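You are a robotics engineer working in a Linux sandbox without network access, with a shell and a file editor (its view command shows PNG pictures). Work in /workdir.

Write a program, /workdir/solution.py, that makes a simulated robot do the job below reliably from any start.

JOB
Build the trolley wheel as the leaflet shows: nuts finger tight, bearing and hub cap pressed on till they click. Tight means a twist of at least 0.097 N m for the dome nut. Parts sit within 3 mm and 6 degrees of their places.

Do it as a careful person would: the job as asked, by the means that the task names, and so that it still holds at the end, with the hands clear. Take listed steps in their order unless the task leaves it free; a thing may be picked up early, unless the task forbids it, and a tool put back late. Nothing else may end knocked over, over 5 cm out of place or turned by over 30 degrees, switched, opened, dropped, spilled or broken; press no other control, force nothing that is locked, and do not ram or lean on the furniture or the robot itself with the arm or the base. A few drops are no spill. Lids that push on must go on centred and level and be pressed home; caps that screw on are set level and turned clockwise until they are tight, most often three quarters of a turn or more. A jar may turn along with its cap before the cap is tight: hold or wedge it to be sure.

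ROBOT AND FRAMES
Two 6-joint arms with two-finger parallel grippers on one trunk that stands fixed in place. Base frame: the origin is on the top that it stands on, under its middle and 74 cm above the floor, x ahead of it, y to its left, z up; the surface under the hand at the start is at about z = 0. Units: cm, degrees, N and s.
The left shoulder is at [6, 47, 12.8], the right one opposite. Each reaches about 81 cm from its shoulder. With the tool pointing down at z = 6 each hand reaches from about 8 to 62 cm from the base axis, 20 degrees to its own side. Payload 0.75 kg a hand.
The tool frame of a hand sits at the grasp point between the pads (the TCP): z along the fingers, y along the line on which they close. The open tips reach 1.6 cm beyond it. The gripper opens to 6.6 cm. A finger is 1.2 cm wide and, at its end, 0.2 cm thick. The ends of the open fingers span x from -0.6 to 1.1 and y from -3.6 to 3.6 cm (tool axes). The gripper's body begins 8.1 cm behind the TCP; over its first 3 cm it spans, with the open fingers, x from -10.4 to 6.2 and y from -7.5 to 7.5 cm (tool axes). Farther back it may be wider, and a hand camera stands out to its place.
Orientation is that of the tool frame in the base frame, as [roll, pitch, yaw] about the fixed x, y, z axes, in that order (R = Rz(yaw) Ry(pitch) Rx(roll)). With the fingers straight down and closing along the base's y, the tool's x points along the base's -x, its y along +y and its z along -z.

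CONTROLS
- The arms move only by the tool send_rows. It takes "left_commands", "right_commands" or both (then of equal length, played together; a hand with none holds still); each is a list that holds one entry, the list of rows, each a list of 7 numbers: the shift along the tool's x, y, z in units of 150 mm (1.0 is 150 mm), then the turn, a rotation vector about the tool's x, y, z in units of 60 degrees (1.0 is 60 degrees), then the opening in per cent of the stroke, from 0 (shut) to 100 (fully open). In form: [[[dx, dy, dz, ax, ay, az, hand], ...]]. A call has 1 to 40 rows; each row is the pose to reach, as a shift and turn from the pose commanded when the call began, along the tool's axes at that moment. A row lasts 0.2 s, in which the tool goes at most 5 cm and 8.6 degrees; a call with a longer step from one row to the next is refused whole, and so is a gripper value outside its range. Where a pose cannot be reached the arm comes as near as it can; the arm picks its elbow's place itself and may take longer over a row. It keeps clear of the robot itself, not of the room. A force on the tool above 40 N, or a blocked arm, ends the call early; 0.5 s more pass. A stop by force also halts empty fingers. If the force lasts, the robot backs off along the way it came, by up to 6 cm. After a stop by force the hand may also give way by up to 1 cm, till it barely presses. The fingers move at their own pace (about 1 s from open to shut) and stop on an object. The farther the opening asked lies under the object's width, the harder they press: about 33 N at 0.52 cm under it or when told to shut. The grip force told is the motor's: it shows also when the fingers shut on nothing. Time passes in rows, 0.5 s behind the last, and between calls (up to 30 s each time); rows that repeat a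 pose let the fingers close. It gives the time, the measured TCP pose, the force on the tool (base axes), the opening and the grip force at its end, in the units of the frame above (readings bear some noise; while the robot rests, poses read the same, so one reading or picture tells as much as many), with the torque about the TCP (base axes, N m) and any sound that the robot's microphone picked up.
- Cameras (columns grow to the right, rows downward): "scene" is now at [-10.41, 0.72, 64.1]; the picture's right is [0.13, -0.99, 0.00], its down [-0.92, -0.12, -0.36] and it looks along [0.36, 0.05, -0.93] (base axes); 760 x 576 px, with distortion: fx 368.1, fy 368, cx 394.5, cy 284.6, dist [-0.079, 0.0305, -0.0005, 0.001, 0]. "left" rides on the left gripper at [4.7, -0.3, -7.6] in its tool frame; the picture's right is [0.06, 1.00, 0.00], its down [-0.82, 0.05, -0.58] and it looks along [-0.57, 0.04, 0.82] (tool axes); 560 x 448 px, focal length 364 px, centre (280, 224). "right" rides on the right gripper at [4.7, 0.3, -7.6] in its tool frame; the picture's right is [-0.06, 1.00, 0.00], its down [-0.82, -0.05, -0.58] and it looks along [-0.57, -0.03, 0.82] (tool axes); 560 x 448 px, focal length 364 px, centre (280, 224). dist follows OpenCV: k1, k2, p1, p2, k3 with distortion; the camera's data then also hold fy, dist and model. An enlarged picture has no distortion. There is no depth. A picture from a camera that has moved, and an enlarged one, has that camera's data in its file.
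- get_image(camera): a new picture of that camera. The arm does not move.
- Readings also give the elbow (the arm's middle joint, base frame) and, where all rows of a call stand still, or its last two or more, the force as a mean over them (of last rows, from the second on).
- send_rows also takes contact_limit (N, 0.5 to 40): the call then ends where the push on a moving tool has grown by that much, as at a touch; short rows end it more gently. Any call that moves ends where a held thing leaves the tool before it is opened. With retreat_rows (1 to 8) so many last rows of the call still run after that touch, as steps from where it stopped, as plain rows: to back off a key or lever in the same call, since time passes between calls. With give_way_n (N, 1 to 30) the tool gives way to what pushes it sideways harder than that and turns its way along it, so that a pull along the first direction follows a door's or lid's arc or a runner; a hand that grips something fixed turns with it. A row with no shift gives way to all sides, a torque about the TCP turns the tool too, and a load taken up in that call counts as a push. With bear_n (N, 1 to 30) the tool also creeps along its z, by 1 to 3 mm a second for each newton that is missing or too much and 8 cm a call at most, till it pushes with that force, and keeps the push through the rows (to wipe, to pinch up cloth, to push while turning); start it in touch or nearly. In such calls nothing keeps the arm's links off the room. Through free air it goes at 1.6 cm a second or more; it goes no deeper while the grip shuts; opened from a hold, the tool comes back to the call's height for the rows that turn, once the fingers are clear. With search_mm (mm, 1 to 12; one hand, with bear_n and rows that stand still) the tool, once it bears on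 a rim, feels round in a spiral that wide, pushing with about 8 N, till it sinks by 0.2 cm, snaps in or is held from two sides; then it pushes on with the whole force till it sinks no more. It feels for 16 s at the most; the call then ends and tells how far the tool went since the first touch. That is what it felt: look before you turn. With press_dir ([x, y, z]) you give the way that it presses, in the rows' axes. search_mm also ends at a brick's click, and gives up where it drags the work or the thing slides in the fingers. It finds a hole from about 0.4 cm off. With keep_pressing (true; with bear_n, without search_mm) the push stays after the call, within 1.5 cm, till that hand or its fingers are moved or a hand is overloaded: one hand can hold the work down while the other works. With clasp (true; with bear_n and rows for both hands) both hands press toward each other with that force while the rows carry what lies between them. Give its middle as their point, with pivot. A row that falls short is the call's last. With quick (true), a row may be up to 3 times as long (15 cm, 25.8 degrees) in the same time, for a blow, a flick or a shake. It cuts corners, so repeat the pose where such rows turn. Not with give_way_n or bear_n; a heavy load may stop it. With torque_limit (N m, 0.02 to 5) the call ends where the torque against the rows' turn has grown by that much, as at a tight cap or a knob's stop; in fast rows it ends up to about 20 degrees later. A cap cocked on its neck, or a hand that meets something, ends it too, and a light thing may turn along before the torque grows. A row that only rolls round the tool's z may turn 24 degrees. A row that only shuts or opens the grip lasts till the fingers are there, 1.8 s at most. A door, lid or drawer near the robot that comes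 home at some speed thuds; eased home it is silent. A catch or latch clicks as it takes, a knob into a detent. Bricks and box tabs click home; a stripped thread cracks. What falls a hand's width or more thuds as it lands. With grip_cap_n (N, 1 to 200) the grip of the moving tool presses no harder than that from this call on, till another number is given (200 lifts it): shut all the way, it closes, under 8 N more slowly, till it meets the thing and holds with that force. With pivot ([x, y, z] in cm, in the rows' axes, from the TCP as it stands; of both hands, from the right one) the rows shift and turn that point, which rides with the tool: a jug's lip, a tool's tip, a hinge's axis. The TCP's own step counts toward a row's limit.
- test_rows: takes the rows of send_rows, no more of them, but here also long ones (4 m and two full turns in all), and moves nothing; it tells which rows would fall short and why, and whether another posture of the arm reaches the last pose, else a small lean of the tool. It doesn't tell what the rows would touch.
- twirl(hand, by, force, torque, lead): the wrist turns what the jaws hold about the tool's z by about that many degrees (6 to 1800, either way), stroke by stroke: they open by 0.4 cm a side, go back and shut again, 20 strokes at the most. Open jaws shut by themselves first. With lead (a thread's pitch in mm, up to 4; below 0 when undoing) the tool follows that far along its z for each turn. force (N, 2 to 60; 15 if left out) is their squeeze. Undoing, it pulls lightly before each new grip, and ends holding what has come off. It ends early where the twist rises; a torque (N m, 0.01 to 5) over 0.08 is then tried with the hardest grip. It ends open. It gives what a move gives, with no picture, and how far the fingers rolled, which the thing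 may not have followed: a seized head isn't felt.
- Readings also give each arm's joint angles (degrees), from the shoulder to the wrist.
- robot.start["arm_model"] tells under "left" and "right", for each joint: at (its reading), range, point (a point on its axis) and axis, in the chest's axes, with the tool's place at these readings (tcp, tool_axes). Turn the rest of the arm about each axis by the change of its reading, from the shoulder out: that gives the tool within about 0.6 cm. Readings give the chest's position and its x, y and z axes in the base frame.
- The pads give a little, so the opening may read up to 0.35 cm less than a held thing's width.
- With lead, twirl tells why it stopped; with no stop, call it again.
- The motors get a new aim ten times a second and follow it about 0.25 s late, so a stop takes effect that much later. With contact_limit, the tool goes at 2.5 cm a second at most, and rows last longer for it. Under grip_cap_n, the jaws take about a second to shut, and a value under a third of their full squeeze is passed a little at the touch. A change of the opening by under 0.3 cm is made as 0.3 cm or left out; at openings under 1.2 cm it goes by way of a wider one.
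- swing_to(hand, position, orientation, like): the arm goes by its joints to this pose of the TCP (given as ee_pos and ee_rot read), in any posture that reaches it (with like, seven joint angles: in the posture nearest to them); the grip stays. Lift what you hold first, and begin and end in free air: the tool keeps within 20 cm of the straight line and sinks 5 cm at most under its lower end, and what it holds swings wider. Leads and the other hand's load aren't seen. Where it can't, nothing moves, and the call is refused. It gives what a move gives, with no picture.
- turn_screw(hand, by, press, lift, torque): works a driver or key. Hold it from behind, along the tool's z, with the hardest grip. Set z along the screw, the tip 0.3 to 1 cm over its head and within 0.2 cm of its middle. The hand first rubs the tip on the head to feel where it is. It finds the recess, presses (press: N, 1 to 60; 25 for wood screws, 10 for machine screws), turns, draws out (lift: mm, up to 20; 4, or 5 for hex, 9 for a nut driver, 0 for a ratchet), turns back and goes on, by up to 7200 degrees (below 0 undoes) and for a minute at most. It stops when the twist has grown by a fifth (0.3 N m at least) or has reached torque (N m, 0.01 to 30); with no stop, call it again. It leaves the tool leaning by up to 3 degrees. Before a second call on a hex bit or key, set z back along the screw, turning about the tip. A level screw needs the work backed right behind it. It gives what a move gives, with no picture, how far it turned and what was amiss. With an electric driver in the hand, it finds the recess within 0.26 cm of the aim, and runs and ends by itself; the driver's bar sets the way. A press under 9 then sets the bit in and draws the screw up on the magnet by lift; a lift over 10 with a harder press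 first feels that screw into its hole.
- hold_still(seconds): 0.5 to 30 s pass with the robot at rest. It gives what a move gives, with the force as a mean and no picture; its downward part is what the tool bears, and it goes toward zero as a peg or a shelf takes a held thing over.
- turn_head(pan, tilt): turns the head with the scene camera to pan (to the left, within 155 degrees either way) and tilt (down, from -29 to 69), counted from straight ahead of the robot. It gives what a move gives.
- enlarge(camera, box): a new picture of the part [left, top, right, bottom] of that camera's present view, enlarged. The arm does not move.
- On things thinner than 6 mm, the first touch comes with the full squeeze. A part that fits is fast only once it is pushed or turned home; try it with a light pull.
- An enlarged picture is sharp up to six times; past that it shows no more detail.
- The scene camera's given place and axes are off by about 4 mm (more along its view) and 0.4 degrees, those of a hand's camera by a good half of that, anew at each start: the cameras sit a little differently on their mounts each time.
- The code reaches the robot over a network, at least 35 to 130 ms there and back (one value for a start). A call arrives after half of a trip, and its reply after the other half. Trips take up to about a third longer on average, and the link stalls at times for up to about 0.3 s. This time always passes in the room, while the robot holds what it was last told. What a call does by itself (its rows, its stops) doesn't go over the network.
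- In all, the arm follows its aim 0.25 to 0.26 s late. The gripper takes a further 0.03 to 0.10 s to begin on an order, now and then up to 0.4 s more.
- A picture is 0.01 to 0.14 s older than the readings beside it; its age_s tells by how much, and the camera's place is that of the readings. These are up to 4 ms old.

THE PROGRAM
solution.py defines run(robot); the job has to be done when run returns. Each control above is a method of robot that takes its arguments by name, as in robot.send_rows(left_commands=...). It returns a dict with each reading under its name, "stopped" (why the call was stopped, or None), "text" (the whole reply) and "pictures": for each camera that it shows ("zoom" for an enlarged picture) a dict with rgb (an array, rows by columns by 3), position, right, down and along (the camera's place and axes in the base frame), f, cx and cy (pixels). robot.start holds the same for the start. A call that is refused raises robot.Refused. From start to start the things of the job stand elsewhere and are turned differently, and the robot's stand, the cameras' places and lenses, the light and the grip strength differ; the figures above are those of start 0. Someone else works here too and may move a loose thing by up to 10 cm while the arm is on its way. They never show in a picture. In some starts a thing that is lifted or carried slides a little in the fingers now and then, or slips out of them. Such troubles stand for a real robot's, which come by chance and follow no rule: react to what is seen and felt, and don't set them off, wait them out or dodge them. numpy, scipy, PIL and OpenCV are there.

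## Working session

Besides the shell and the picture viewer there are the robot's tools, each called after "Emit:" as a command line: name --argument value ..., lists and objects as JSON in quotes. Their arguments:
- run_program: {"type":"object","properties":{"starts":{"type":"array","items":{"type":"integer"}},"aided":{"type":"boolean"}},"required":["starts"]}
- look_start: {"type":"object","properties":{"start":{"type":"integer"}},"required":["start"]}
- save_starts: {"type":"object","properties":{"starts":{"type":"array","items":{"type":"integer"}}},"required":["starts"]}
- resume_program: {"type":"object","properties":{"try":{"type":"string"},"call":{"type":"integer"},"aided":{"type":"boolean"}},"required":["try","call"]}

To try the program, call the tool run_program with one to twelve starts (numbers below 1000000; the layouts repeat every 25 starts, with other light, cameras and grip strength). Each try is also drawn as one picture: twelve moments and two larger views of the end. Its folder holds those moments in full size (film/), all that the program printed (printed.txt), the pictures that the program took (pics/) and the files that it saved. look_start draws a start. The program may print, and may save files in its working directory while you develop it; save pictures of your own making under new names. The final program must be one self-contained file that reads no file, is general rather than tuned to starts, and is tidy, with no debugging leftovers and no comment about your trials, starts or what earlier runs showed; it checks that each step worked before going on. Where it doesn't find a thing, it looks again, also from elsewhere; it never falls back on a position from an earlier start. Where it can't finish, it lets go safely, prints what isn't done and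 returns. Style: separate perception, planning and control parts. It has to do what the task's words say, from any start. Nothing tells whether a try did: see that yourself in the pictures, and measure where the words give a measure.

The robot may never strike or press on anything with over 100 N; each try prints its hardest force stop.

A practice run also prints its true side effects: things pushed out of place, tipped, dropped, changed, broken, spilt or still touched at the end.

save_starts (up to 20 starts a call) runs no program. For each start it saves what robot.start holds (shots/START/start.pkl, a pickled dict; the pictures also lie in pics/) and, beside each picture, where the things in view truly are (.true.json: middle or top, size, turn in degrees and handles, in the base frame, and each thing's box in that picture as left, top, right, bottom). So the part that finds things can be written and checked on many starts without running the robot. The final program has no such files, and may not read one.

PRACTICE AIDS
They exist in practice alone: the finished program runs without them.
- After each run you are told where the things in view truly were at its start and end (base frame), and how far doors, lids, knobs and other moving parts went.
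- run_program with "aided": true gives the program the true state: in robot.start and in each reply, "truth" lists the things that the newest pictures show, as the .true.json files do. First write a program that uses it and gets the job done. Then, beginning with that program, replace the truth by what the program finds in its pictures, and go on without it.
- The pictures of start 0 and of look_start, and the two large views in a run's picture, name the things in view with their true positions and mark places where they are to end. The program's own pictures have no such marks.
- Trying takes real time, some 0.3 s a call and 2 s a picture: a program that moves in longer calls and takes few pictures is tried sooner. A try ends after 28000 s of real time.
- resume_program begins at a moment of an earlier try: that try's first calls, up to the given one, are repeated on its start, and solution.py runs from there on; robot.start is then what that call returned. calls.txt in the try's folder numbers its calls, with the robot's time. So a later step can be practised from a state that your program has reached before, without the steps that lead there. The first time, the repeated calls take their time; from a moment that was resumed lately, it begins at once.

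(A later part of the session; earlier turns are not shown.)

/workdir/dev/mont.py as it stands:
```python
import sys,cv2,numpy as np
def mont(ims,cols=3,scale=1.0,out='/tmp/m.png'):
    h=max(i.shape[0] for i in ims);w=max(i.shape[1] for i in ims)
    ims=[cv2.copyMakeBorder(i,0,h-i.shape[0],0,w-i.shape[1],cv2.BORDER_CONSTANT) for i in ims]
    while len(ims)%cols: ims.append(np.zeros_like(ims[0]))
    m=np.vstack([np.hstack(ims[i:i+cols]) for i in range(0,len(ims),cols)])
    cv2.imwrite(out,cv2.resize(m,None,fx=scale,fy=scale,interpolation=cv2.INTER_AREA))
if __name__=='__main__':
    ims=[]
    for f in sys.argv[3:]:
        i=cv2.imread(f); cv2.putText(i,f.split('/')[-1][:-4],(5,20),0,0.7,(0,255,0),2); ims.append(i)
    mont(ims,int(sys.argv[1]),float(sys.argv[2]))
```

```bash
cd /workdir && cat src/d_find.py && cat dev/x18.py
```

```text
# ======================================================================================
# Perception: finding parts
# ======================================================================================
TABLE = np.array([(x, y, 0.0) for x in range(-10, 45, 2) for y in range(-54, 55, 2)])
TOLERANCES = (0.25, 0.6)  # a strict and a lenient edge fit are both tried


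def correlate(view, seen, template):
    """How well a template (NaN: any value) matches the seen part of a view, at each place."""
    used = np.isfinite(template).astype(np.float32)
    pattern = np.nan_to_num(template)
    seen = seen.astype(np.float32)
    view = (view - view.mean()) * seen

    def slide(image, kernel):
        return cv2.filter2D(image, -1, kernel, borderType=cv2.BORDER_CONSTANT)

    count = np.maximum(slide(seen, used), 1)
    view_sum, pattern_sum = slide(view, used), slide(seen, pattern)
    view_spread = np.maximum(slide(view * view, used) - view_sum ** 2 / count, 0) + 50 * count
    pattern_spread = np.maximum(slide(seen, pattern * pattern) - pattern_sum ** 2 / count, 0) + 1e-3 * count
    score = (slide(view, pattern) - view_sum * pattern_sum / count) / np.sqrt(view_spread * pattern_spread)
    return score * (count > 0.7 * used.sum())


def marks_in(picture, mark):
    """(score, point) for the places over the table where a picture shows a mark."""
    area = TABLE[picture.shows(picture.pixels(TABLE + mark.height * UP))]
    if not len(area):
        return []
    x, y = np.meshgrid(*(np.arange(area[:, axis].min() - 3, area[:, axis].max() + 3, mark.step) for axis in (0, 1)))
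    grid = np.stack([x, y, np.full_like(x, mark.height)], -1)
    pixels = picture.pixels(grid)
    view, seen = sample(picture.channel(mark.channel), pixels), picture.shows(pixels)
    score = np.max([correlate(view, seen, template) for template in mark.templates], 0)
    peaks = (score > mark.least) & (score == cv2.dilate(score, np.ones(mark.templates[0].shape, np.uint8)))
    return list(zip(score[peaks], grid[peaks]))


def tiles_of(picture):
    """Overlapping boxes of a picture that, enlarged, show the table finely enough for the small parts."""
    area = TABLE[picture.shows(picture.pixels(TABLE))]
    if not len(area):
        return []
    pixels, whole = picture.pixels(area), np.array([picture.width, picture.height])
    distance = np.median(np.linalg.norm(area - picture.camera[:3, 3], axis=1))
    size = whole / np.clip(distance / picture.focal[0] / 0.05, 1.5, 6)
    cells = np.unique((pixels - pixels.min(0)) // (0.8 * size), axis=0)
    middles = np.clip(pixels.min(0) + (cells + 0.5) * 0.8 * size, size / 2, whole - size / 2)
    return [[int(value) for value in np.r_[middle - size / 2, middle + size / 2]] for middle in middles]


def spot_parts(look, wanted, posts):
    """Where parts seem to stand in a camera's view, the likeliest first. `look` takes a picture of a box or of
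    the whole, `wanted` tells how many of each kind are sought, and what lies on `posts` or on a part of an
    earlier kind is passed over."""
    whole = look()
    tiles = [] if all(kind.large for kind in wanted) else [look(box) for box in tiles_of(whole)]
    posts, spots = list(posts), {kind: [] for kind in wanted}
    for kind in wanted:
        marks = [mark for picture in ([whole] if kind.large else tiles) for mark in marks_in(picture, kind.mark)]
        marks = [mark for mark in marks if kind not in FAINT or abs(mark[1][0] - 15) < 22]  # the leaflet stands beyond
        for _, point in sorted(marks, key=lambda mark: -mark[0]):
            ray = along_rays(point, whole.camera[:3, 3], np.arange(0, 7, 0.5)[:, None])
            if len(spots[kind]) < wanted[kind] and clearance(point[None] if kind.large else ray, posts) > 0:
                note("spotted", kind.name, _, point)
                spots[kind].append(np.r_[point[:2], kind.level])
                posts += kind.posts_at(point, 0.5)
    keep(picture=whole, tag="survey")
    return spots


def locate(picture, kind, guess, spread, tilt=0.3):
    """Fits a part that is within `spread` cm and `tilt` degrees of the pose `guess`. Gives None if it is not there."""
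    starts = [(guess, spread if kind.large else 0.4)]
    if not kind.large:
        starts += [(standing(point * [1, 1, 0] + kind.level * UP), 0.4) for _, point in marks_in(picture, kind.mark)
                   if flat_distance(point, guess[:3, 3]) < spread]
    sizes = (1,) if kind in FAINT else (0.94, 1, 1.06)  # faint edges do not tell the distance
    yaws, fits = np.arange(0, max(kind.symmetry, 1), 6), []
    for start, reach in starts:
        place = inverse(picture.camera) @ start
        leeway = (0.5, 0.5, 0.25 if kind in FAINT else 0.12 * place[2, 3], tilt, tilt, 6 if kind.symmetry else 0.01)
        for rough in sweep_edges(picture, place, kind.edges, (reach, reach), kind.grain, yaws, sizes)[:3]:
            fits += [fit_edges(picture, rough, kind.edges, leeway, 2.5 * kind.grain, each) for each in TOLERANCES]
    fit = max(fits, key=lambda fit: fit.count)
    note("locate", kind.name, fit.share, fit.count, fit.pose[:3, 3], yaw_of(fit.pose), tilt_of(fit.pose))
    keep(picture=picture, tag=kind.name, kind=kind.edges.__name__, guess=guess, place=fit.place, spread=spread, tilt=tilt)
    return fit if fit.share > kind.good and fit.count > 15 else None


def refine(picture, kind, guess):
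    """Fits a large part that is within a few millimetres of the pose `guess`. Gives None if it is not there."""
    place = inverse(picture.camera) @ guess
    starts = [place] + sweep_edges(picture, place, kind.edges, (0.6, 0.6), kind.grain / 2)
    fit = max((fit_edges(picture, start, kind.edges, (0.3, 0.3, 0.1, 0.3, 0.3, 0.7), 0.3, tolerance)
               for start in starts for tolerance in TOLERANCES), key=lambda fit: fit.count)
    note("refine", fit.share, fit.count, difference(fit.pose, guess) * [1, 1, 1, 57, 57, 57])
    keep(picture=picture, tag="closely", kind=kind.edges.__name__, guess=guess, place=fit.place)
    return fit if fit.share > 0.35 and fit.count > 20 else None


def locate_held(picture, kind, guess):
    """Fits a small part that the fingers hold along its y, so that it can only have slid or tipped in its x-z plane."""
    edges, tips, leeway, good = kind.edges, (0, -8, 8), (0.2, 0.03, 0.2, 0.2, 6.0, 0.1), 0.35
    if kind is NUT:
        edges, tips, leeway, good = nut_top_edges, (0,), (0.2, 0.02, 0.05, 0.2, 0.2, 0.1), 0.175
    fits = []
    for tip in tips:
        place = inverse(picture.camera) @ guess @ pose(rotation=turn_y(tip))
        rough, = sweep_edges(picture, place, edges, (0.06, 0.6), kind.grain / 2)
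        fits += [fit_edges(picture, rough, edges, leeway, 2.5 * kind.grain, tolerance) for tolerance in TOLERANCES]
    fit = max(fits, key=lambda fit: fit.count)
    note("locate held", kind.name, fit.share, fit.count, difference(inverse(guess) @ fit.pose, np.eye(4)) * [1, 1, 1, 57, 57, 57])
    keep(picture=picture, tag="held " + kind.name, kind=edges.__name__, guess=guess, place=fit.place)
    return fit if fit.share > good else None


def locate_over_seat(picture, kind, seat, most):
    """The pose of a small part that stands up to `most` over its seat; None if it is not on the seat's axis.
    The bearing and the cap may be cocked."""
    edges, top = TOPS[kind]
    eye, cocked = picture.camera[:3, 3], kind in (BEARING, CAP)
    leeway = (0.3, 0.3, 0.5, *[8 if cocked else 0.3] * 2, 6 if kind.symmetry else 0.01)
    starts = [pose(height * UP) for height in np.arange(0.1, most, 0.5)]
    starts += [pose(0.5 * UP, turn(lean)) for lean in np.radians(20) * spokes(8) if cocked]
    fits = []
    for start in starts:
        place = inverse(picture.camera) @ seat @ start
        rough = sweep_edges(picture, place, edges, (0.15 + 0.15 * most, 0.15 + 0.35 * most), kind.grain,
                            np.arange(0, kind.symmetry + 1, 6))
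        fits += [fit_edges(picture, each, edges, leeway, 2.5 * kind.grain) for each in rough[:3]]
    fit = max(fits, key=lambda fit: fit.count)
    heights = np.arange(-0.6, most + 0.6, 0.02)
    ray = along_rays(apply(fit.pose, top * UP), eye, seat[2, 3] + top + heights[:, None])
    aside = np.linalg.norm(ray[:, :2] - seat[:2, 3], axis=1)
    note("height", kind.name, fit.share, fit.count, heights[aside.argmin()], aside.min(), tilt_of(fit.pose))
    keep(picture=picture, tag="seated " + kind.name, kind=edges.__name__, guess=seat, place=fit.place)
    if fit.share < 0.38 or aside.min() > 0.2 + 0.01 * tilt_of(fit.pose):
        return None
    return pose(seat[:3, 3] + heights[aside.argmin()] * UP, fit.pose[:3, :3])


SCENE_AIM_ERROR=1
def experiment(robot):
    b=Builder(robot); b.attempt(b.prepare)
    T={}
    for a in b.arms: b.park(a)
    take_picture(robot,'scene')
    names={'tyre':'trolley tyre','outer half':'outer rim half',**TRUE}; out=[]
    for k,sp in b.spots.items():
        t=truth(robot,names[k.name]); out.append((k.name[:4],[round(min([flat_distance(s,x['centre']) for x in t] or [-1]),1) for s in sp]))
    note('RESULT',out)
```

```bash
cd /workdir && cat src/k_build.py
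```

```text
# ======================================================================================
# Planning: the steps of the leaflet
# ======================================================================================
PITCH = 0.125                                  # of the studs' thread
THREAD_START = 5.87                            # where a nut's underside rests before it is turned
RUN_PRESS, TIGHT_PRESS = 6.0, 12.0             # keep the hand on the nut, and the wheel from turning along
TIGHT_STEP = 12.0
TIGHT_LAG = 0.75                               # degrees that the wrist gives under 0.15 N m
NUT_OPENING = 2.0
FINGERTIPS = np.array([PAD, 0, TIP])
HUB_FACINGS = [(0, facing) for facing in range(45, 360, 90)]
PRESS_OPENINGS = {TUBE: 0.9, BEARING: 1.5, CAP: 2.2}
ATTEMPTS = 6


def sits_right(part, aside, above):
    """Whether a pose, taken from a part's seat, is centred, low and level."""
    return part is not None and np.linalg.norm(part[:2, 3]) < aside and part[2, 3] < above and tilt_of(part) < 3


class Builder(Bench):
    def build(self):
        """Takes the leaflet's steps in order, as far as they succeed."""
        steps = [("finding the parts", self.prepare), ("the studded half", self.make_room), ("the tyre", self.fit_tyre),
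                 ("the outer half", self.fit_outer_half), ("the dome nuts", self.fit_nut),
                 ("the spacer tube", self.fit_tube), ("the bearing", lambda: self.fit_pressed(BEARING)),
                 ("the hub cap", lambda: self.fit_pressed(CAP))]
        try:
            while steps:
                note("=====", steps[0][0])
                self.attempt(steps[0][1])
                if steps[0][1] != self.fit_nut or sum(self.nuts.values()) == len(STUD_PLACES):
                    steps.pop(0)
            print("The wheel is built.")
        except Failure as failure:
            print("Stopped: %s. Not done: %s." % (failure, ", ".join(name for name, _ in steps)))
        try:
            self.attempt(self.clear_hands)
        except Failure as failure:
            print("The hands could not be parked: %s." % failure)
            if self.load:
                self.load.arm.let_go()

    def attempt(self, step):
        """Runs a step; after a failure it clears the hands and starts the step afresh."""
        self.shunned, failure = [], None
        for _ in range(ATTEMPTS):
            self.tried = []
            try:
                if failure:
                    self.clear_hands()
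                if isinstance(failure, WheelLost):
                    self.find_wheel()
                return step()
            except (Failure, self.robot.Refused) as error:
                note("FAILURE", error)
                failure = error
                self.shunned += self.tried[-1:]
        raise Failure(failure)

    def prepare(self):
        self.find_wheel()
        for arm in sorted(self.arms, key=lambda arm: arm.reach(self.wheel[:3, 3])):
            self.calibrate(arm)
        self.survey()

    def make_room(self):
        """Shifts the studded half a little if the tyre would meet the mast or a loose part, or be out of reach."""
        here, posts = self.wheel[:3, 3] * [1, 1, 0], self.obstacles(self.wheel[:3, 3])

        def cost(shift):
            cramped = 11.0 - clearance((here + shift)[None], posts)
            too_far = max(arm.reach(here + shift) for arm in self.arms) - 59.0
            return np.linalg.norm(shift) + 5 * max(0.0, cramped) + 5 * max(0.0, too_far)

        shifts = [distance * direction(angle) for distance in (0, 1.5, 2.5, 3.5) for angle in range(0, 360, 15)]
        shift = min(shifts, key=cost)
        if np.linalg.norm(shift) > 0:
            arm = self.arm_for(here)
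            self.look_over_wheel(arm)
            self.grab(arm, STUDDED, self.wheel)
            self.wheel = pose(shift) @ self.wheel
            self.set_down(self.wheel, 0.0)

    # ---- the large parts, guided by the other hand's camera ----
    def watch(self, eye):
        """Places a hand so that it sees the wheel from the side, clear of the other hand."""
        target = apply(self.wheel, 4 * UP)
        facing = eye.bearing(target)
        views = [((38 - distance) / 4 + (pitch + 20) / 20, eye.viewpoint(target, facing, distance, pitch, angle))
                 for distance in (38, 34, 30) for pitch, angle in ((-20, 27), (-5, 40))]
        eye.travel(self.choose(eye, views, FULL_OPENING, 20)[0], 20, opening=FULL_OPENING)

    def carry_watched(self, hover, offset, tolerance):
        """Brings the load to `hover` above the table, centred on the wheel and turned by `offset` and some
        quarter turns against it. Gives the tool's pose for that."""
        load = self.load
        arm, kind, eye = load.arm, load.kind, self.other(load.arm)
        self.watch(eye)
        self.sight_wheel(eye)
        goal = self.wheel[:3, 3] + hover * UP
        yaws = yaw_of(self.wheel) + offset + np.arange(0, 360, 90)
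        options = [(0, standing(goal + 2 * UP, yaw) @ inverse(load.held)) for yaw in yaws]
        tool, = self.choose(arm, options, 0, carry_height(kind), leaving=goal)
        arm.travel(tool, carry_height(kind))
        expected, spread = load.pose, 3.0
        for _ in range(5):
            fit = locate(eye.look_at(apply(expected, 2.5 * UP), kind.radius + spread), kind, expected, spread, 8.0)
            if fit is None or not arm.holds(kind.width):
                raise Failure("the %s does not show in the hand" % kind.name)
            expected, spread = standing(goal, nearest_yaw(yaw_of(self.wheel), yaw_of(fit.pose), kind.symmetry)), 1.0
            miss = difference(expected, fit.pose)
            tool = pose(load.pose[:3, 3] + miss[:3], turn(miss[3:]) @ load.pose[:3, :3]) @ inverse(load.held)
            note("watched", miss[:3], np.degrees(miss[3:]))
            if np.linalg.norm(miss[:2]) < tolerance and abs(miss[2]) < 0.4 and np.linalg.norm(miss[3:]) < tolerance / 4:
                break
            arm.settle(tool, tolerance, 1.0, 3)
        return tool

    def seating_of(self, kind, eye):
        """A large part's pose in the wheel's frame, as seen by the hand that has measured the wheel from there."""
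        fit = locate(eye.look_at(apply(self.wheel, 2.5 * UP), kind.radius + 1.0), kind, self.wheel, 1.0, 8.0)
        note("seated", kind.name, fit and (inverse(self.wheel) @ fit.pose)[:3, 2:].T, [(t["centre"], t["tilt"]) for t in self.robot.truth or [] if "rim" in t["name"] or "tyre" in t["name"]])
        return None if fit is None else inverse(self.wheel) @ fit.pose

    def press_down(self, spot):
        """Bears down with the shut fingertips on a `spot` in the wheel's frame."""
        arm = self.arm_for(apply(self.wheel, spot))
        self.look_over_wheel(arm)
        point = apply(self.wheel, spot)
        facings = arm.bearing(point) + np.arange(-90, 91, 30)
        options = [(0, pointing_down(point, facing) @ pose(-FINGERTIPS)) for facing in facings]
        tool, = self.choose(arm, options, 0, 12, 1.5, self.wheel[:3, 3])
        arm.travel(raised(tool, 1.5), 12, opening=0)
        arm.move(tool, 0.4, free=False)
        for force in (8, 12, 16, 16, 16):
            arm.bear(tool, force)
        arm.bear(tool)
        arm.lift(5.0, free=False)
        self.park(arm)

    def lay_tyre(self):
        load = self.fetch(TYRE)
        arm = load.arm
        seat = raised(self.carry_watched(6.0, 45 - heading(inverse(load.held)[:3, 3]), 0.15), -5.55)
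        arm.move(seat, 0.4, free=False)
        note("tyre down", difference(arm.tool, seat))
        if arm.tool[2, 3] - seat[2, 3] > 1.5:
            raise Failure("the tyre does not go down over the studded half")
        self.stage, self.loose[TYRE] = TYRED, 0
        self.release(7.0)

    def fit_tyre(self):
        if self.loose[TYRE]:
            self.lay_tyre()
        for _ in range(3):
            eye = self.witness
            self.park(self.other(eye))
            self.watch(eye)
            self.sight_wheel(eye)
            tyre = self.seating_of(TYRE, eye)
            if sits_right(tyre, 0.6, 0.6):
                return
            if tyre is None or np.linalg.norm(tyre[:2, 3]) > 1.5:
                break
            self.press_down(apply(tyre, TYRE_WALL * direction(heading(-tyre[:3, 2])) + TYRE.height * UP))
        self.stage, self.loose[TYRE], self.spots[TYRE] = STUDDED, 1, [self.wheel[:3, 3].copy()]
        raise Failure("the tyre does not sit right")

    def fit_outer_half(self):
        arm = self.fetch(OUTER).arm
        seat = raised(self.carry_watched(STUD_TOP + 0.5, 0, 0.06), RIM_FACE - STUD_TOP - 0.5)
        for height in (2.6, 1.0, 0.0):
            arm.move(raised(seat, height), 0.25, free=False)
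            note("outer down", height, difference(arm.tool, raised(seat, height)), arm.reply[arm.side + "_force"])
            if arm.tool[2, 3] - seat[2, 3] > height + 0.25:
                arm.seek(6, 0.3)
                note("searched", difference(arm.tool, seat))
                break
        if arm.tool[2, 3] - seat[2, 3] > 0.6:
            raise Failure("the outer half does not go down over the studs")
        self.load = None
        arm.grip(OUTER.width + 1.0)
        arm.back_off(4)
        self.park(arm)
        if not sits_right(self.seating_of(JOINED, self.other(arm)), 1.2, 0.45):
            self.spots[OUTER] = [apply(self.wheel, (RIM_FACE + 0.5) * UP)]
            raise Failure("the outer half does not sit right")
        self.stage, self.loose[OUTER], self.witness = JOINED, 0, arm

    # ---- the small parts, guided by the carrying hand's camera ----
    def check_load(self):
        """Measures how a small part sits in the fingers. One that has slid far has to be gripped anew."""
        load = self.load
        if load is None:
            return
        arm, expected = load.arm, load.arm.tool @ load.gripped
        fit = locate_held(arm.look_at(apply(expected, load.kind.height / 2 * UP), 2.6), load.kind, expected)
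        if fit is None or not arm.holds(load.kind.width):
            raise Failure("the %s does not show in the fingers" % load.kind.name)
        load.held = inverse(arm.tool) @ fit.pose
        slide, allowed = difference(load.held, load.gripped), 0.25 if load.kind is NUT else 0.45
        if np.linalg.norm(slide[:3]) > allowed or np.linalg.norm(slide[3:]) > np.radians(4):
            raise Failure("the %s has slid in the fingers" % load.kind.name)

    def measure_wheel_closely(self, arm):
        """Refines the wheel's pose from what shows of it beside the fingers."""
        picture = self.wheel_picture(arm, apply(self.wheel, FLANGE_TOP * UP), 7)
        fit = refine(picture, JOINED, self.wheel)
        if fit is None:
            raise WheelLost("the wheel does not show beside the fingers")
        self.wheel = upright(fit.pose, STUD_TOP)

    def hover(self, arm, spot, facings, tolerance, point=None, opening=0):
        """Brings the load's underside, or else a `point` of the tool, to a `spot` in the wheel's frame. `facings`
        are (cost, facing), also in the wheel's frame. Gives the tool's pose."""

        def tool_for(facing):
            return self.wheel @ pointing_down(spot, facing) @ pose(-(self.load.held[:3, 3] if point is None else point))

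        options = [(cost, tool_for(facing), facing) for cost, facing in facings]
        height = options[0][1][2, 3] - spot[2] + CARRY
        _, facing = self.choose(arm, options, max(opening, 2.0), height, 0, self.wheel[:3, 3])
        view = arm.viewpoint(apply(self.wheel, FLANGE_TOP * UP), yaw_of(self.wheel) + facing, 20, angle=18)
        arm.travel(raised(view, max(0.0, height - view[2, 3])), height, opening=opening)
        self.check_load()
        self.sight_wheel(arm)
        if self.moved:
            raise Failure("the wheel has been moved")
        arm.travel(raised(tool_for(facing), 1.5), 0)
        for allowed in tolerance + 0.015 * np.arange(7):
            arm.settle(tool_for(facing), 0.7 * allowed, 1.2, 3)
            self.measure_wheel_closely(arm)
            self.check_load()
            miss = difference(tool_for(facing), arm.tool)
            note("hover miss", miss[:3], np.degrees(miss[3:]), self.load and true_miss(self.robot, self.load.kind, spot))
            if np.linalg.norm(miss[:2]) < allowed:
                return tool_for(facing)
        raise Failure("the %s hand does not come to rest over the wheel" % arm.side)

    def find_on_wheel(self, kind, seat, most):
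        """The pose, from its `seat` in the wheel's frame, of a small part that stands up to `most` over it.
        None if it shows there from no side."""
        arm, middle = self.witness, seat + (TOPS[kind][1] + most / 2) * UP
        self.park(self.other(arm))
        for twist in (0, 60, -60):
            self.view(arm, apply(self.wheel, middle), 17, twist, 12, 30)
            self.sight_wheel(arm)
            part = locate_over_seat(arm.look_at(apply(self.wheel, middle), 2.5), kind, self.wheel @ pose(seat), most)
            if part is not None:
                return inverse(self.wheel @ pose(seat)) @ part
        return None

    def nut_height(self, stud):
        """How far the nut on a stud stands over the flange; None if there is none."""
        nut = self.find_on_wheel(NUT, STUD_PLACES[stud] + FLANGE_TOP * UP, 0.8)
        return None if nut is None else nut[2, 3]

    def count_nuts(self):
        """Finds which studs carry a nut, if the wheel has been moved, and so maybe turned, before all are tight."""
        if self.moved and self.nuts and sum(self.nuts.values()) < len(STUD_PLACES):
            studs = [stud for stud in range(len(STUD_PLACES)) if self.nut_height(stud) is not None]
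            if len(studs) > len(self.nuts):
                raise Failure("the nuts on the wheel cannot be made out")
            self.nuts = dict.fromkeys(studs, all(self.nuts.values()))
            self.loose[NUT] = len(STUD_PLACES) - len(studs)
        self.moved = False

    def roll_window(self, arm):
        """The range of the hand's roll, in degrees, over which it can turn where it is."""
        ends = []
        for way in (-1, 1):
            for end in way * np.arange(152, -150, -30):
                path = [arm.tool @ pose(rotation=turn_z(angle)) for angle in np.linspace(0, end - arm.rolled, 30)]
                if crowding(path[-1], 0, MAST_POSTS) < 1.5 and arm.can_follow(path, arm.opening):
                    break
            ends.append(float(end))
        if ends[1] - ends[0] < 120:
            raise Failure("the hand has no room to turn the nut")
        return ends

    def regrip(self, arm, anchor, low, height):
        """Opens, turns back by as many flats as there is room for, and shuts on a nut that stands `height` over
        the flange. Gives the wrist's lag when it turns freely."""
        arm.bear(anchor)
        arm.grip(NUT_OPENING)
        lag = arm.roll(anchor, -60 * ((arm.rolled - low + 2) // 60), 20)
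        for _ in range(3):
            miss = arm.tool[2, 3] - TIP - (self.wheel[2, 3] + FLANGE_TOP + height + 0.35)
            note("regrip", miss, difference(arm.tool, anchor)[:2], lag)
            if abs(miss) < 0.17:
                break
            arm.settle(raised(arm.over(anchor), -miss), 0.06, 0.8, 2)
        arm.grip(0)
        if not arm.holds(NUT.width):
            raise Failure("the nut is not between the fingers")
        return lag

    def run_down(self, arm, anchor, window, height):
        """Turns a nut down by `height`, stroke by stroke."""
        while height > 0.005:
            if window[1] - arm.rolled < 30:
                self.regrip(arm, anchor, window[0], height)
            stroke = min(window[1] - arm.rolled, 360 * height / PITCH)
            arm.roll(anchor, stroke, 20, RUN_PRESS)
            height -= PITCH * stroke / 360
            note("stroke", round(stroke), height, arm.tool[2, 3] - TIP - self.wheel[2, 3] - FLANGE_TOP, arm.width, true_nut(self.robot, anchor))

    def tighten(self, arm, anchor, window, most):
        """Turns a nut on in short steps, by `most` degrees at most, till it resists: till its corners start to
        prise the fingers apart, which takes about 0.2 N m, or the wrist keeps lagging."""
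        for step in range(int(most / TIGHT_STEP)):
            tips = arm.tool[2, 3] - TIP - self.wheel[2, 3] - FLANGE_TOP
            if step == 0 or window[1] - arm.rolled < TIGHT_STEP or tips < 0.03:
                free_lag = max(0.35, self.regrip(arm, anchor, window[0], 0.0))
                narrowest, strained = arm.width, 0
            lag = arm.roll(anchor, TIGHT_STEP, 6, TIGHT_PRESS)
            narrowest, strained = min(narrowest, arm.width), strained + 1 if lag > free_lag + TIGHT_LAG else 0
            note("step", lag, tips, arm.width, arm.reply[arm.side + "_grip_force"], true_nut(self.robot, anchor))
            if arm.width > narrowest + 0.015 or strained == 3:
                return
        raise Failure("the nut does not get tight")

    def start_nut(self, stud, facings):
        """Sets a nut on a stud. Gives the arm, the tool's pose on the stud's axis and the nut's way to go.
        If that fails, the nut is turned back as it is lifted, for it may have caught the thread."""
        arm = self.fetch(NUT).arm
        try:
            tool = raised(self.hover(arm, STUD_PLACES[stud] + (THREAD_START + 0.45) * UP, facings, 0.07), -0.55)
            arm.move(tool, 0.15, free=False)
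        except Failure:
            arm.move(raised(arm.tool, 2.5) @ pose(rotation=turn_z(max(-45, -168 - arm.rolled))), free=False)
            raise
        note("nut down", difference(arm.tool, tool), arm.rolled, true_nut(self.robot, tool))
        tool = tool @ pose(self.load.held[:3, 3] * [1, 1, 0])
        self.load, self.nuts[stud] = None, False
        self.loose[NUT] -= 1
        return arm, tool, THREAD_START - FLANGE_TOP

    def resume_nut(self, stud, facings):
        """Takes hold of a nut that is on a stud already. Gives the same as start_nut."""
        arm, height = self.witness, self.nut_height(stud)
        if height is None:
            del self.nuts[stud]
            self.loose[NUT] += 1
            raise Failure("the nut has come off its stud")
        spot = STUD_PLACES[stud] + (FLANGE_TOP + max(height, 0) + NUT.tips + 1.8) * UP
        tool = raised(self.hover(arm, spot, facings, 0.1, TIP * UP, NUT_OPENING), -1.75)
        arm.move(tool, 0.3, free=False)
        arm.grip(0)
        if not arm.holds(NUT.width):
            raise Failure("the nut is not between the fingers")
        return arm, tool, height - 0.15

    def fit_nut(self):
        """Tightens a nut that is not yet tight, or else puts on the next one, crosswise."""
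        if not self.nuts:
            self.look_over_wheel(self.witness)
        self.count_nuts()
        stud = min((stud for stud in (0, 2, 1, 3) if not self.nuts.get(stud)), key=lambda stud: stud not in self.nuts)
        facings = [(abs(aside) / 90, 90 * stud + aside) for aside in range(-180, 180, 15)]
        resumed = stud in self.nuts
        arm, tool, height = (self.resume_nut if resumed else self.start_nut)(stud, facings)
        window = self.roll_window(arm)
        self.run_down(arm, tool, window, height)
        self.tighten(arm, tool, window, 900 if resumed else 300)
        arm.bear(tool)
        arm.grip(NUT_OPENING)
        arm.lift(3.0, free=False)
        height = self.nut_height(stud)
        note(true_nut(self.robot, tool))
        if height is None or height > 0.25:
            raise Failure("the nut is not down on the flange")
        self.nuts[stud] = True

    def press_home(self, kind, part):
        """Presses a part on the hub down with both fingertips, ever harder till it clicks. Of a cocked one, a
        finger meets the high side first."""
        arm, top = self.witness, SEATS[kind] + part[2, 3] + kind.height
        spot = max(top + np.linalg.norm(part[:2, 2]), BOSS_TOP) + 0.4
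        facings = [(abs(direction(facing) @ part[:3, 2]) * 20, facing) for _, facing in HUB_FACINGS]
        tool = self.hover(arm, spot * UP, facings, 0.12, FINGERTIPS, PRESS_OPENINGS[kind])
        arm.lift(top - spot - 0.1, 0.3, free=False)
        force, most = 6.0, 24.0 if kind is TUBE else 50.0
        while force < most and (kind is TUBE or not self.clicked()):
            before = arm.tool[2, 3]
            reply = arm.bear(tool, force)
            note("press", force, arm.tool[2, 3] - TIP - self.wheel[2, 3], reply[arm.side + "_force"], true_miss(self.robot, kind, UP * 0))
            force += 10 if reply["stopped"] else 1 if before - arm.tool[2, 3] > 0.15 else 4
        arm.bear(tool)
        arm.lift(3.0, free=False)

    def find_on_hub(self, kind):
        part = self.find_on_wheel(kind, SEATS[kind] * UP, 2.5 if kind is TUBE else 1.2)
        note(true_miss(self.robot, kind, UP * 0))
        if part is None:
            self.loose[kind] = 1
            raise Failure("the %s is not on the hub" % kind.name)
        return part

    def insert_tube(self):
        arm = self.fetch(TUBE).arm
        tool = self.hover(arm, (POCKET_FLOOR + 0.35) * UP, HUB_FACINGS, 0.07)
        for depth in (1.0, POCKET_FLOOR + 0.35 + TUBE.tips - BOSS_TOP - 0.25):
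            arm.move(raised(tool, -depth), 0.2, free=False)
            note("tube down", difference(arm.tool, raised(tool, -depth)), true_miss(self.robot, TUBE, UP * 0))
            if arm.tool[2, 3] - tool[2, 3] + depth > 0.35:
                arm.seek(5, 0.3)
                break
        if arm.tool[2, 3] - tool[2, 3] > -1.0:
            raise Failure("the spacer tube does not go into the hub")
        self.load, self.loose[TUBE] = None, 0
        arm.grip(TUBE.width + 0.9)
        arm.back_off(3)

    def fit_tube(self):
        self.count_nuts()
        if self.loose[TUBE]:
            self.insert_tube()
        tube = self.find_on_hub(TUBE)
        if tube[2, 3] > 0.3:
            self.press_home(TUBE, tube)
            if self.find_on_hub(TUBE)[2, 3] > 0.4:
                raise Failure("the spacer tube is not down in the hub")

    def set_on_hub(self, kind):
        """Sets the bearing or the cap on the hub and starts it in with a light push."""
        arm = self.fetch(kind).arm
        tool = self.hover(arm, (BOSS_TOP + 0.3) * UP, HUB_FACINGS, 0.12 if kind is CAP else 0.07)
        for each in self.arms:
            each.clicked = False
        arm.move(raised(tool, -0.6), 0.15, free=False)
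        note("set on", difference(arm.tool, tool), true_miss(self.robot, kind, UP * 0))
        for force in (4, 8):
            arm.bear(tool, force)
            note("started", difference(arm.tool, tool), true_miss(self.robot, kind, UP * 0))
        arm.bear(tool)
        self.loose[kind] = 0
        self.release(3.0)

    def take_bearing_off(self, part):
        """Lifts a cocked bearing off the hub, by the ends of the line that it has tipped about."""
        arm, facings = self.witness, [(0, heading(part[:3, 2]) + way) for way in (0, 180)]
        tool = raised(self.hover(arm, (BOSS_TOP + 1.3) * UP, facings, 0.1, FINGERTIPS, BEARING.width + 0.45), -1.35)
        arm.move(tool, 0.3, free=False)
        arm.bear(tool)
        arm.grip(0)
        note("taken off", difference(arm.tool, tool), arm.width, true_miss(self.robot, BEARING, UP * 0))
        if not arm.holds(BEARING.width):
            raise Failure("the fingers missed the bearing")
        self.load = Load(arm, BEARING, inverse(arm.tool) @ self.wheel @ raised(part, SEATS[BEARING]))
        self.loose[BEARING] = 1
        arm.lift(3.0, 0.5, free=False)

    def clicked(self):
        return any(arm.clicked for arm in self.arms)

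    def fit_pressed(self, kind):
        self.count_nuts()
        set_on_now = self.loose[kind]
        if set_on_now:
            self.set_on_hub(kind)
        part = self.find_on_hub(kind)
        if kind is BEARING and set_on_now and tilt_of(part) > 8:
            self.take_bearing_off(part)
            raise Failure("the bearing lay cocked on the hub")
        for _ in range(2):
            if part[2, 3] > 0.2 or not self.clicked():
                self.press_home(kind, part)
                part = self.find_on_hub(kind)
        if part[2, 3] > 0.2 or tilt_of(part) > 4:
            raise Failure("the %s is not down on its seat" % kind.name)
        if not self.clicked():
            print("The %s is down on its seat, but no click was heard." % kind.name)


def run(robot):
    Builder(robot).build()
```

```bash
cd /workdir && ls runs | tail -40; dev/n.sh 051_start212 | head -40; cat dev/n.sh; cat dev/lib.py | head -80
```

```text
040_start22
041_start14
042_start14
043_start14
044_start14
045_start14
046_start14
047_start14
048_start14
048_start213
048_start214
048_start220
048_start239
048_start264
048_start289
049_start14
050_start214
051_start212
051_start213
051_start214
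051_start215
051_start216
051_start217
051_start218
051_start219
051_start220
051_start221
051_start222
051_start223
052_start222
053_start200
053_start203
053_start205
053_start207
053_start212
053_start214
053_start217
053_start219
053_start220
053_start223
[0] ===== finding the parts
[6] Traceback (most recent call last):
 File "solution.py", line 2191, in devrun
 try: f(spy)
 ~^^^^^
 File "solution.py", line 2113, in run
 Builder(robot).build()
 ~~~~~~~~~~~~~~~~~~~~^^
 File "solution.py", line 1666, in build
 self.attempt(steps[0][1])
 ~~~~~~~~~~~~^^^^^^^^^^^^^
 File "solution.py", line 1689, in attempt
 return step()
 File "solution.py", line 1697, in prepare
 self.find_wheel()
 ~~~~~~~~~~~~~~~^^
 File "solution.py", line 1470, in find_wheel
 for look in self.lookouts():
 ~~~~~~~~~~~~~^^
 File "solution.py", line 1392, in lookouts
 self.view(arm, target, 32, height=18)
 ~~~~~~~~~^^^^^^^^^^^^^^^^^^^^^^^^^^^^
 File "solution.py", line 1380, in view
 arm.travel(self.choose(arm, views, FULL_OPENING, height)[0], height, opening=FULL_OPENING)
 ~~~~~~~~~~~^^^^^^^^^^^^^^^^^^^^^^^^^^^^^^^^^^
 File "solution.py", line 1347, in choose
 posts = self.obstacles(leaving)
 File "solution.py", line 1340, in obstacles
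 things.append((self.stage, self.wheel[:3, 3]))
 ~~~~~~~~~~^^^^^^^
TypeError: NoneType object is not subscriptable

[6] real 7.63 cpu 0.56 MB 122
#!/bin/bash
# usage: n.sh run [from-call] : compact notes
grep -v -E "^\[[0-9]+\] (moved|learn)" runs/$1*/notes.txt | sed -E "s/'size': \[[^]]*\], //g; s/, 'foot_top_z': \[[^]]*\]//g; s/'name': //g; s/'centre': //g; s/['{}]//g; s/ +/ /g" | awk -v a=${2:-0} -v b=${3:-99999} -F'[][]' '{if($2+0>0)n=$2+0} n>=a&&n<=b' | cut -c1-${W:-260}
import glob,pickle,sys
for _f in sorted(glob.glob('/workdir/src/[a-y]_*.py')): exec(compile(open(_f).read(),_f,'exec'))
sys.path.insert(0,'/workdir/dev')
from mont import mont
np.set_printoptions(precision=2,suppress=True,linewidth=170)
def draw(pic,place=None,edges_of=None,k=1,im=None,col=(0,255,0)):
    if im is None:
        im=pic.rgb[...,::-1].copy(); im[...,0]+=60*pic.hidden
        im=cv2.resize(np.clip(im,0,255).astype('u1'),None,fx=k,fy=k,interpolation=cv2.INTER_CUBIC)
    if place is not None:
        for e in edges_of(inverse(place)[:3,3]):
            for u in pic.project(apply(place,e.points)): cv2.circle(im,tuple(int(v) for v in np.round(((u+.5)*k-.5)*16)),12,col,-1,cv2.LINE_AA,4)
    return im
def toolpose(r,h): return pose(r[h+'_ee_pos'],Rotation.from_euler('xyz',r[h+'_ee_rot'],degrees=True).as_matrix())
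def plot(x,y,c=None,title='',W=560,H=150,line=True):
    x,y=np.asarray(x,float),np.asarray(y,float); im=np.full((H,W,3),255,'u1'); lo,hi=y.min(),y.max()+1e-6
    px=45+(x-x.min())/(np.ptp(x)+1e-9)*(W-55); py=H-10-(y-lo)/(hi-lo)*(H-22)
    for v in np.linspace(lo,hi,4):
        yy=int(H-10-(v-lo)/(hi-lo)*(H-22)); cv2.line(im,(45,yy),(W,yy),(220,220,220)); cv2.putText(im,f'{v:.2f}',(0,yy+4),0,.4,(0,0,0))
    if line: cv2.polylines(im,[np.c_[px,py].astype('i4')],False,(150,150,150))
    for i in range(len(x)): cv2.circle(im,(int(px[i]),int(py[i])),3,(0,0,0) if c is None else c[i],-1)
    cv2.putText(im,title+f' [{x.min():.1f}..{x.max():.1f}]',(60,10),0,.4,(0,100,0)); return im
def note(*a): pass
def keep(**k): pass
def unpic(d):
    p=Picture.__new__(Picture); p.rgb=d['rgb'].astype('f4'); p.height,p.width=p.rgb.shape[:2]; p.focal=d['focal'];p.centre=d['centre'];p.camera=d['camera'];p.dist=d['dist'];p._channels={}
    p.hidden=np.unpackbits(d['hidden'])[:p.height*p.width].reshape(p.height,p.width).astype('f4'); return p
def kept(run):
    f=open(glob.glob(f'/workdir/runs/{run}*')[0]+'/keep.pkl','rb'); K=[]
    while f.peek(1): K+=pickle.load(f)
    for k in K:
        if 'pic' in k: k['pic']=unpic(k['pic'])
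    return K
```

```bash
cd /workdir && ls runs/051_start212 runs/051_start212/pics runs/053_start212 runs/053_start217; cat src/c_parts.py | sed -n 120,224p
```

```text
runs/051_start212:
calls.txt
ck.pkl
film
film.png
keep.pkl
notes.txt
pics
printed.txt
solution.py

runs/051_start212/pics:
000_left.json
000_left.png
000_right.json
000_right.png
000_scene.json
000_scene.png
007_scene.json
007_scene.png

runs/053_start212:
calls.txt
ck.pkl
film
film.png
keep.pkl
notes.txt
pics
printed.txt
solution.py

runs/053_start217:
calls.txt
ck.pkl
film
film.png
keep.pkl
notes.txt
pics
printed.txt
solution.py
def tube_edges(eye):
    edges = tube_top_edges(eye)
    for side in (-1, 1):
        out = direction(heading(eye) + side * np.degrees(np.arccos(0.7 / max(np.hypot(eye[0], eye[1]), 0.8))))
        edges.append(segment(0.7 * out + 0.2 * UP, 0.7 * out + 4.4 * UP, out, "log", 0, 16, 0.5))
    foot = circle(0.05 * UP, 0.7, "log", 0, 32, 0.5)
    return edges + [foot.only(foot.outward @ eye > 0.7)]


def lying_nut_edges(eye):
    """A nut on one of its flats, with the dome towards x."""
    foot, neck, half = -0.9, 0.1, NUT_FLATS / np.sqrt(12)
    edges = [segment((x, -half, NUT_FLATS), (x, half, NUT_FLATS), AHEAD, "R", 0) for x in (foot, neck)]
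    for side in (-1, 1):
        for y, z, looks in ((half, NUT_FLATS, ("R", 0, 10)), (2 * half, NUT_FLATS / 2, ("log", 0, 5, 0.3))):
            edges.append(segment((foot, side * y, z), (neck, side * y, z), [0, side, 0], *looks))
    return edges + [dome_outline(eye, np.array([DOME_CENTRE[2] - NUT_HEIGHT / 2, 0, NUT_FLATS / 2]), AHEAD)]


def lying_tube_edges(eye):
    """The tube with its axis along x."""
    middle = 0.7 * UP
    across = unit(np.cross(AHEAD, eye - middle))
    out = spokes(24)[:12] @ np.array([across, np.cross(across, AHEAD), AHEAD])
    edges = []
    for side in (-1, 1):
        flank = middle + 0.7 * side * across
        edges.append(segment(flank - 2.2 * AHEAD, flank + 2.2 * AHEAD, side * across, "steel", -1, 16))
        edges.append(Edge(middle + side * TUBE_LENGTH / 2 * AHEAD + 0.66 * out, np.cross(AHEAD, out),
                          np.tile(side * AHEAD, (len(out), 1)), "steel", -1))
    return edges


class Mark:
    """How a part looks from above: a channel's level, from 0 to 1, within each of several radii round its
    axis, at some height over the table. None is any level. `least` is the correlation that it takes.
    The axis of a lying part has a `length`."""

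    def __init__(self, channel, height, least, rings, length=0.0):
        self.channel, self.height, self.least, self.step = channel, height, least, (rings[0][0] + length / 2) / 22
        self.templates = []
        for yaw in range(0, 180 if length else 1, 12):
            along, across = np.tensordot(turn_z(yaw)[:2, :2], self.step * np.mgrid[-22:23, -22:23], 1)
            distance = np.hypot(np.maximum(np.abs(along) - length / 2, 0), across)
            self.templates.append(np.full(distance.shape, np.nan, np.float32))
            for radius, level in rings:
                self.templates[-1][distance < radius] = level


RIM_RINGS = [(7.3, 0), (6.3, None), (5.3, 1), (4.3, None), (2.3, 1), (1.0, None)]
TYRE_RINGS = [(12.5, 1), (10.7, None), (9.3, 0), (5.2, None)]


class Kind:
    """A kind of part. `level` is the height of its underside before it is picked up, `posts` are the
    (radius, top) of cylinders that enclose it, and `grain` is the size of its finest edges.
    It is gripped where it is `width` wide, with the fingertips `tips` above its underside. A fit has to
    find the share `good` of its edges. A part that has fallen over is a kind of its own, `fallen` from another."""

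    def __init__(self, name, edges, mark, posts, grain, symmetry=0, width=0.0, tips=0.0, level=0.0, good=0.5,
                 fallen=None):
        self.name, self.edges, self.mark, self.posts, self.grain = name, edges, mark, posts, grain
        self.symmetry, self.width, self.tips, self.level, self.good = symmetry, width, tips, level, good
        self.radius, self.height = np.max(posts, 0)
        self.large, self.lies, self.stood_up = self.radius > 5, fallen is not None, fallen or self

    def posts_at(self, position, margin):
        return [(position[0], position[1], radius + margin, -5.0, self.level + top + 0.2) for radius, top in self.posts]


STUDDED = Kind("studded half", studded_edges, Mark("red", 2.6, 0.75, RIM_RINGS),
               [(5.8, 2.6), (4.3, 6.0)], 0.15, 90, width=4.9, tips=1.9)
TYRE = Kind("tyre", tyre_edges, Mark("blue", 4.0, 0.7, TYRE_RINGS + [(2.5, 1)]),
            [(10.0, 4.0), (9.0, 5.0)], 0.25, width=5.15, tips=2.3, good=0.35)
OUTER = Kind("outer half", outer_edges, STUDDED.mark, [(5.8, 2.6), (1.7, 4.0)], 0.15, 90, width=3.4, tips=2.9)
NUT = Kind("dome nut", nut_edges, Mark("R", 1.35, 0.6, [(1.6, 0), (0.9, None), (0.45, 1)]),
           [(0.75, NUT_HEIGHT)], 0.04, 60, width=NUT_FLATS, tips=0.27, good=0.3)
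TUBE = Kind("spacer tube", tube_edges, Mark("R", 5.8, 0.6, [(1.0, 0.35), (0.7, 1), (0.52, 0)]),
            [(0.7, TUBE_LENGTH), (3.5, 0.0)], 0.04, width=TUBE_WIDTH, tips=3.6, level=1.0)
BEARING = Kind("bearing", bearing_edges, Mark("R", 0.8, 0.6, [(1.7, 0.2), (1.3, 1), (1.1, 0), (0.75, 1), (0.51, 0)]),
               [(1.3, BEARING_HEIGHT)], 0.04, width=BEARING_WIDTH, tips=0.35)
CAP = Kind("hub cap", cap_edges, Mark("yellow", 1.4, 0.72, [(3.2, 0), (2.3, None), (1.8, 1), (0.7, None), (0.45, 0)]),
           [(2.0, CAP_HEIGHT)], 0.08, width=CAP_WIDTH, tips=0.45)
LYING_NUT = Kind("lying dome nut", lying_nut_edges, NUT.mark,
                 [(1.0, NUT_FLATS)], 0.05, 360, width=1.5, tips=0.2, good=0.45, fallen=NUT)
LYING_TUBE = Kind("lying spacer tube", lying_tube_edges,
                  Mark("steel", 1.1, 0.72, [(1.4, 0), (0.9, None), (0.5, 1)], length=3.8),
                  [(2.5, TUBE_WIDTH)], 0.08, 180, width=TUBE_WIDTH, tips=0.2, fallen=TUBE)
TYRED = Kind("wheel", tyred_edges, Mark("red", 3.5, 0.7, [(9.0, 0), (6.5, None), (2.6, 1)]),
             TYRE.posts + [(4.3, 6.0)], 0.15, 90)
JOINED = Kind("wheel", joined_edges, Mark("red", FLANGE_TOP, 0.7, RIM_RINGS[:4]), TYRE.posts + [(4.7, 8.0)], 0.15, 90)

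# Bare steel mirrors the table, so these kinds have faint edges and plain marks.
FAINT = (NUT, LYING_NUT, LYING_TUBE)
# The kinds that a loose part may turn out to be, in the order in which to try them.
SHAPES = {NUT: (LYING_NUT, NUT), TUBE: (TUBE, LYING_TUBE)}
# Kinds that pass for another, unless they fit clearly better than it.
LOOKALIKES = {STUDDED: (OUTER, 0.0), LYING_NUT: (NUT, 0.08)}
# The height of the underside of each part on the hub.
SEATS = {TUBE: 0.9, BEARING: POCKET_FLOOR, CAP: 5.5}
# What shows of a small part on the wheel, and the height of the point in it that keeps to the seat's axis.
TOPS = {NUT: (nut_top_edges, 1.0), TUBE: (tube_top_edges, TUBE_LENGTH), BEARING: (bearing_edges, 0.5),
        CAP: (cap_edges, 0.0)}
```

```bash
cd /workdir && dev/n.sh 053_start212 | grep -v -E "locate|chose" | head -70
```

```text
[9] fingers left 0.76 [-0.25 0.03 -0.23 0. 0. -0. ]
[10] spotted studded half 0.81 [21.21 -4.84 2.6 ]
[10] spotted studded half 0.75 [ 26.19 -26.74 2.6 ]
[16] fingers right 0.96 [ 0.39 0.08 -0.2 0. 0. 0. ]
[29] fingers left 1.0 [-0.26 0.01 -0.21 0. 0. -0.01]
[53] spotted tyre 0.89 [22.84 22.91 4. ]
[53] spotted outer half 0.94 [ 23.2 -21.12 2.6 ]
[53] spotted dome nut 0.87 [ 12.6 -23.62 1.35]
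[53] spotted dome nut 0.84 [ 7.25 -25.4 1.35]
[53] spotted dome nut 0.75 [ 13.76 -35.55 1.35]
[73] spotted tyre 0.73 [22.27 20.39 4. ]
[73] spotted outer half 0.98 [ 23.54 -22.4 2.6 ]
[73] spotted hub cap 0.98 [ 5.07 -21.47 1.4 ]
[73] spotted dome nut 0.88 [ 6.09 -16.56 1.35]
[73] spotted dome nut 0.86 [ 12.6 -24.42 1.35]
[92] spotted outer half 0.92 [ 23.5 -21.71 2.6 ]
[92] spotted hub cap 0.84 [ 5.22 -20.93 1.4 ]
[92] spotted dome nut 0.84 [ 6.24 -16.27 1.35]
[92] spotted dome nut 0.83 [ 12.78 -24.13 1.35]
[92] spotted dome nut 0.82 [ 7.4 -25.87 1.35]
[92] spotted dome nut 0.61 [ -4.85 -30.16 1.35]
[113] spotted hub cap 0.99 [ 5.33 -21.36 1.4 ]
[113] spotted bearing 0.78 [ 2.5 -9.78 0.8 ]
[113] spotted dome nut 0.88 [ 6.27 -16.64 1.35]
[113] spotted dome nut 0.88 [ 12.78 -24.42 1.35]
[113] spotted dome nut 0.87 [ 7.4 -26.24 1.35]
[137] spotted outer half 0.99 [ 23.27 -22.42 2.6 ]
[137] spotted hub cap 0.75 [43.91 15.73 1.4 ]
[156] spotted spacer tube 0.82 [ 20.18 -36.95 5.8 ]
[156] spotted dome nut 0.85 [ 12.35 -24.27 1.35]
[156] spotted dome nut 0.84 [ 13.58 -36.49 1.35]
[158] RESULT [(tyre, [2.3]), (oute, [0.6]), (hub , [53.6]), (bear, [0.2]), (spac, [0.4]), (dome, [0.5, 0.3, 9.6, 0.1])]
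[158] real 263.34 cpu 27.24 MB 289
```

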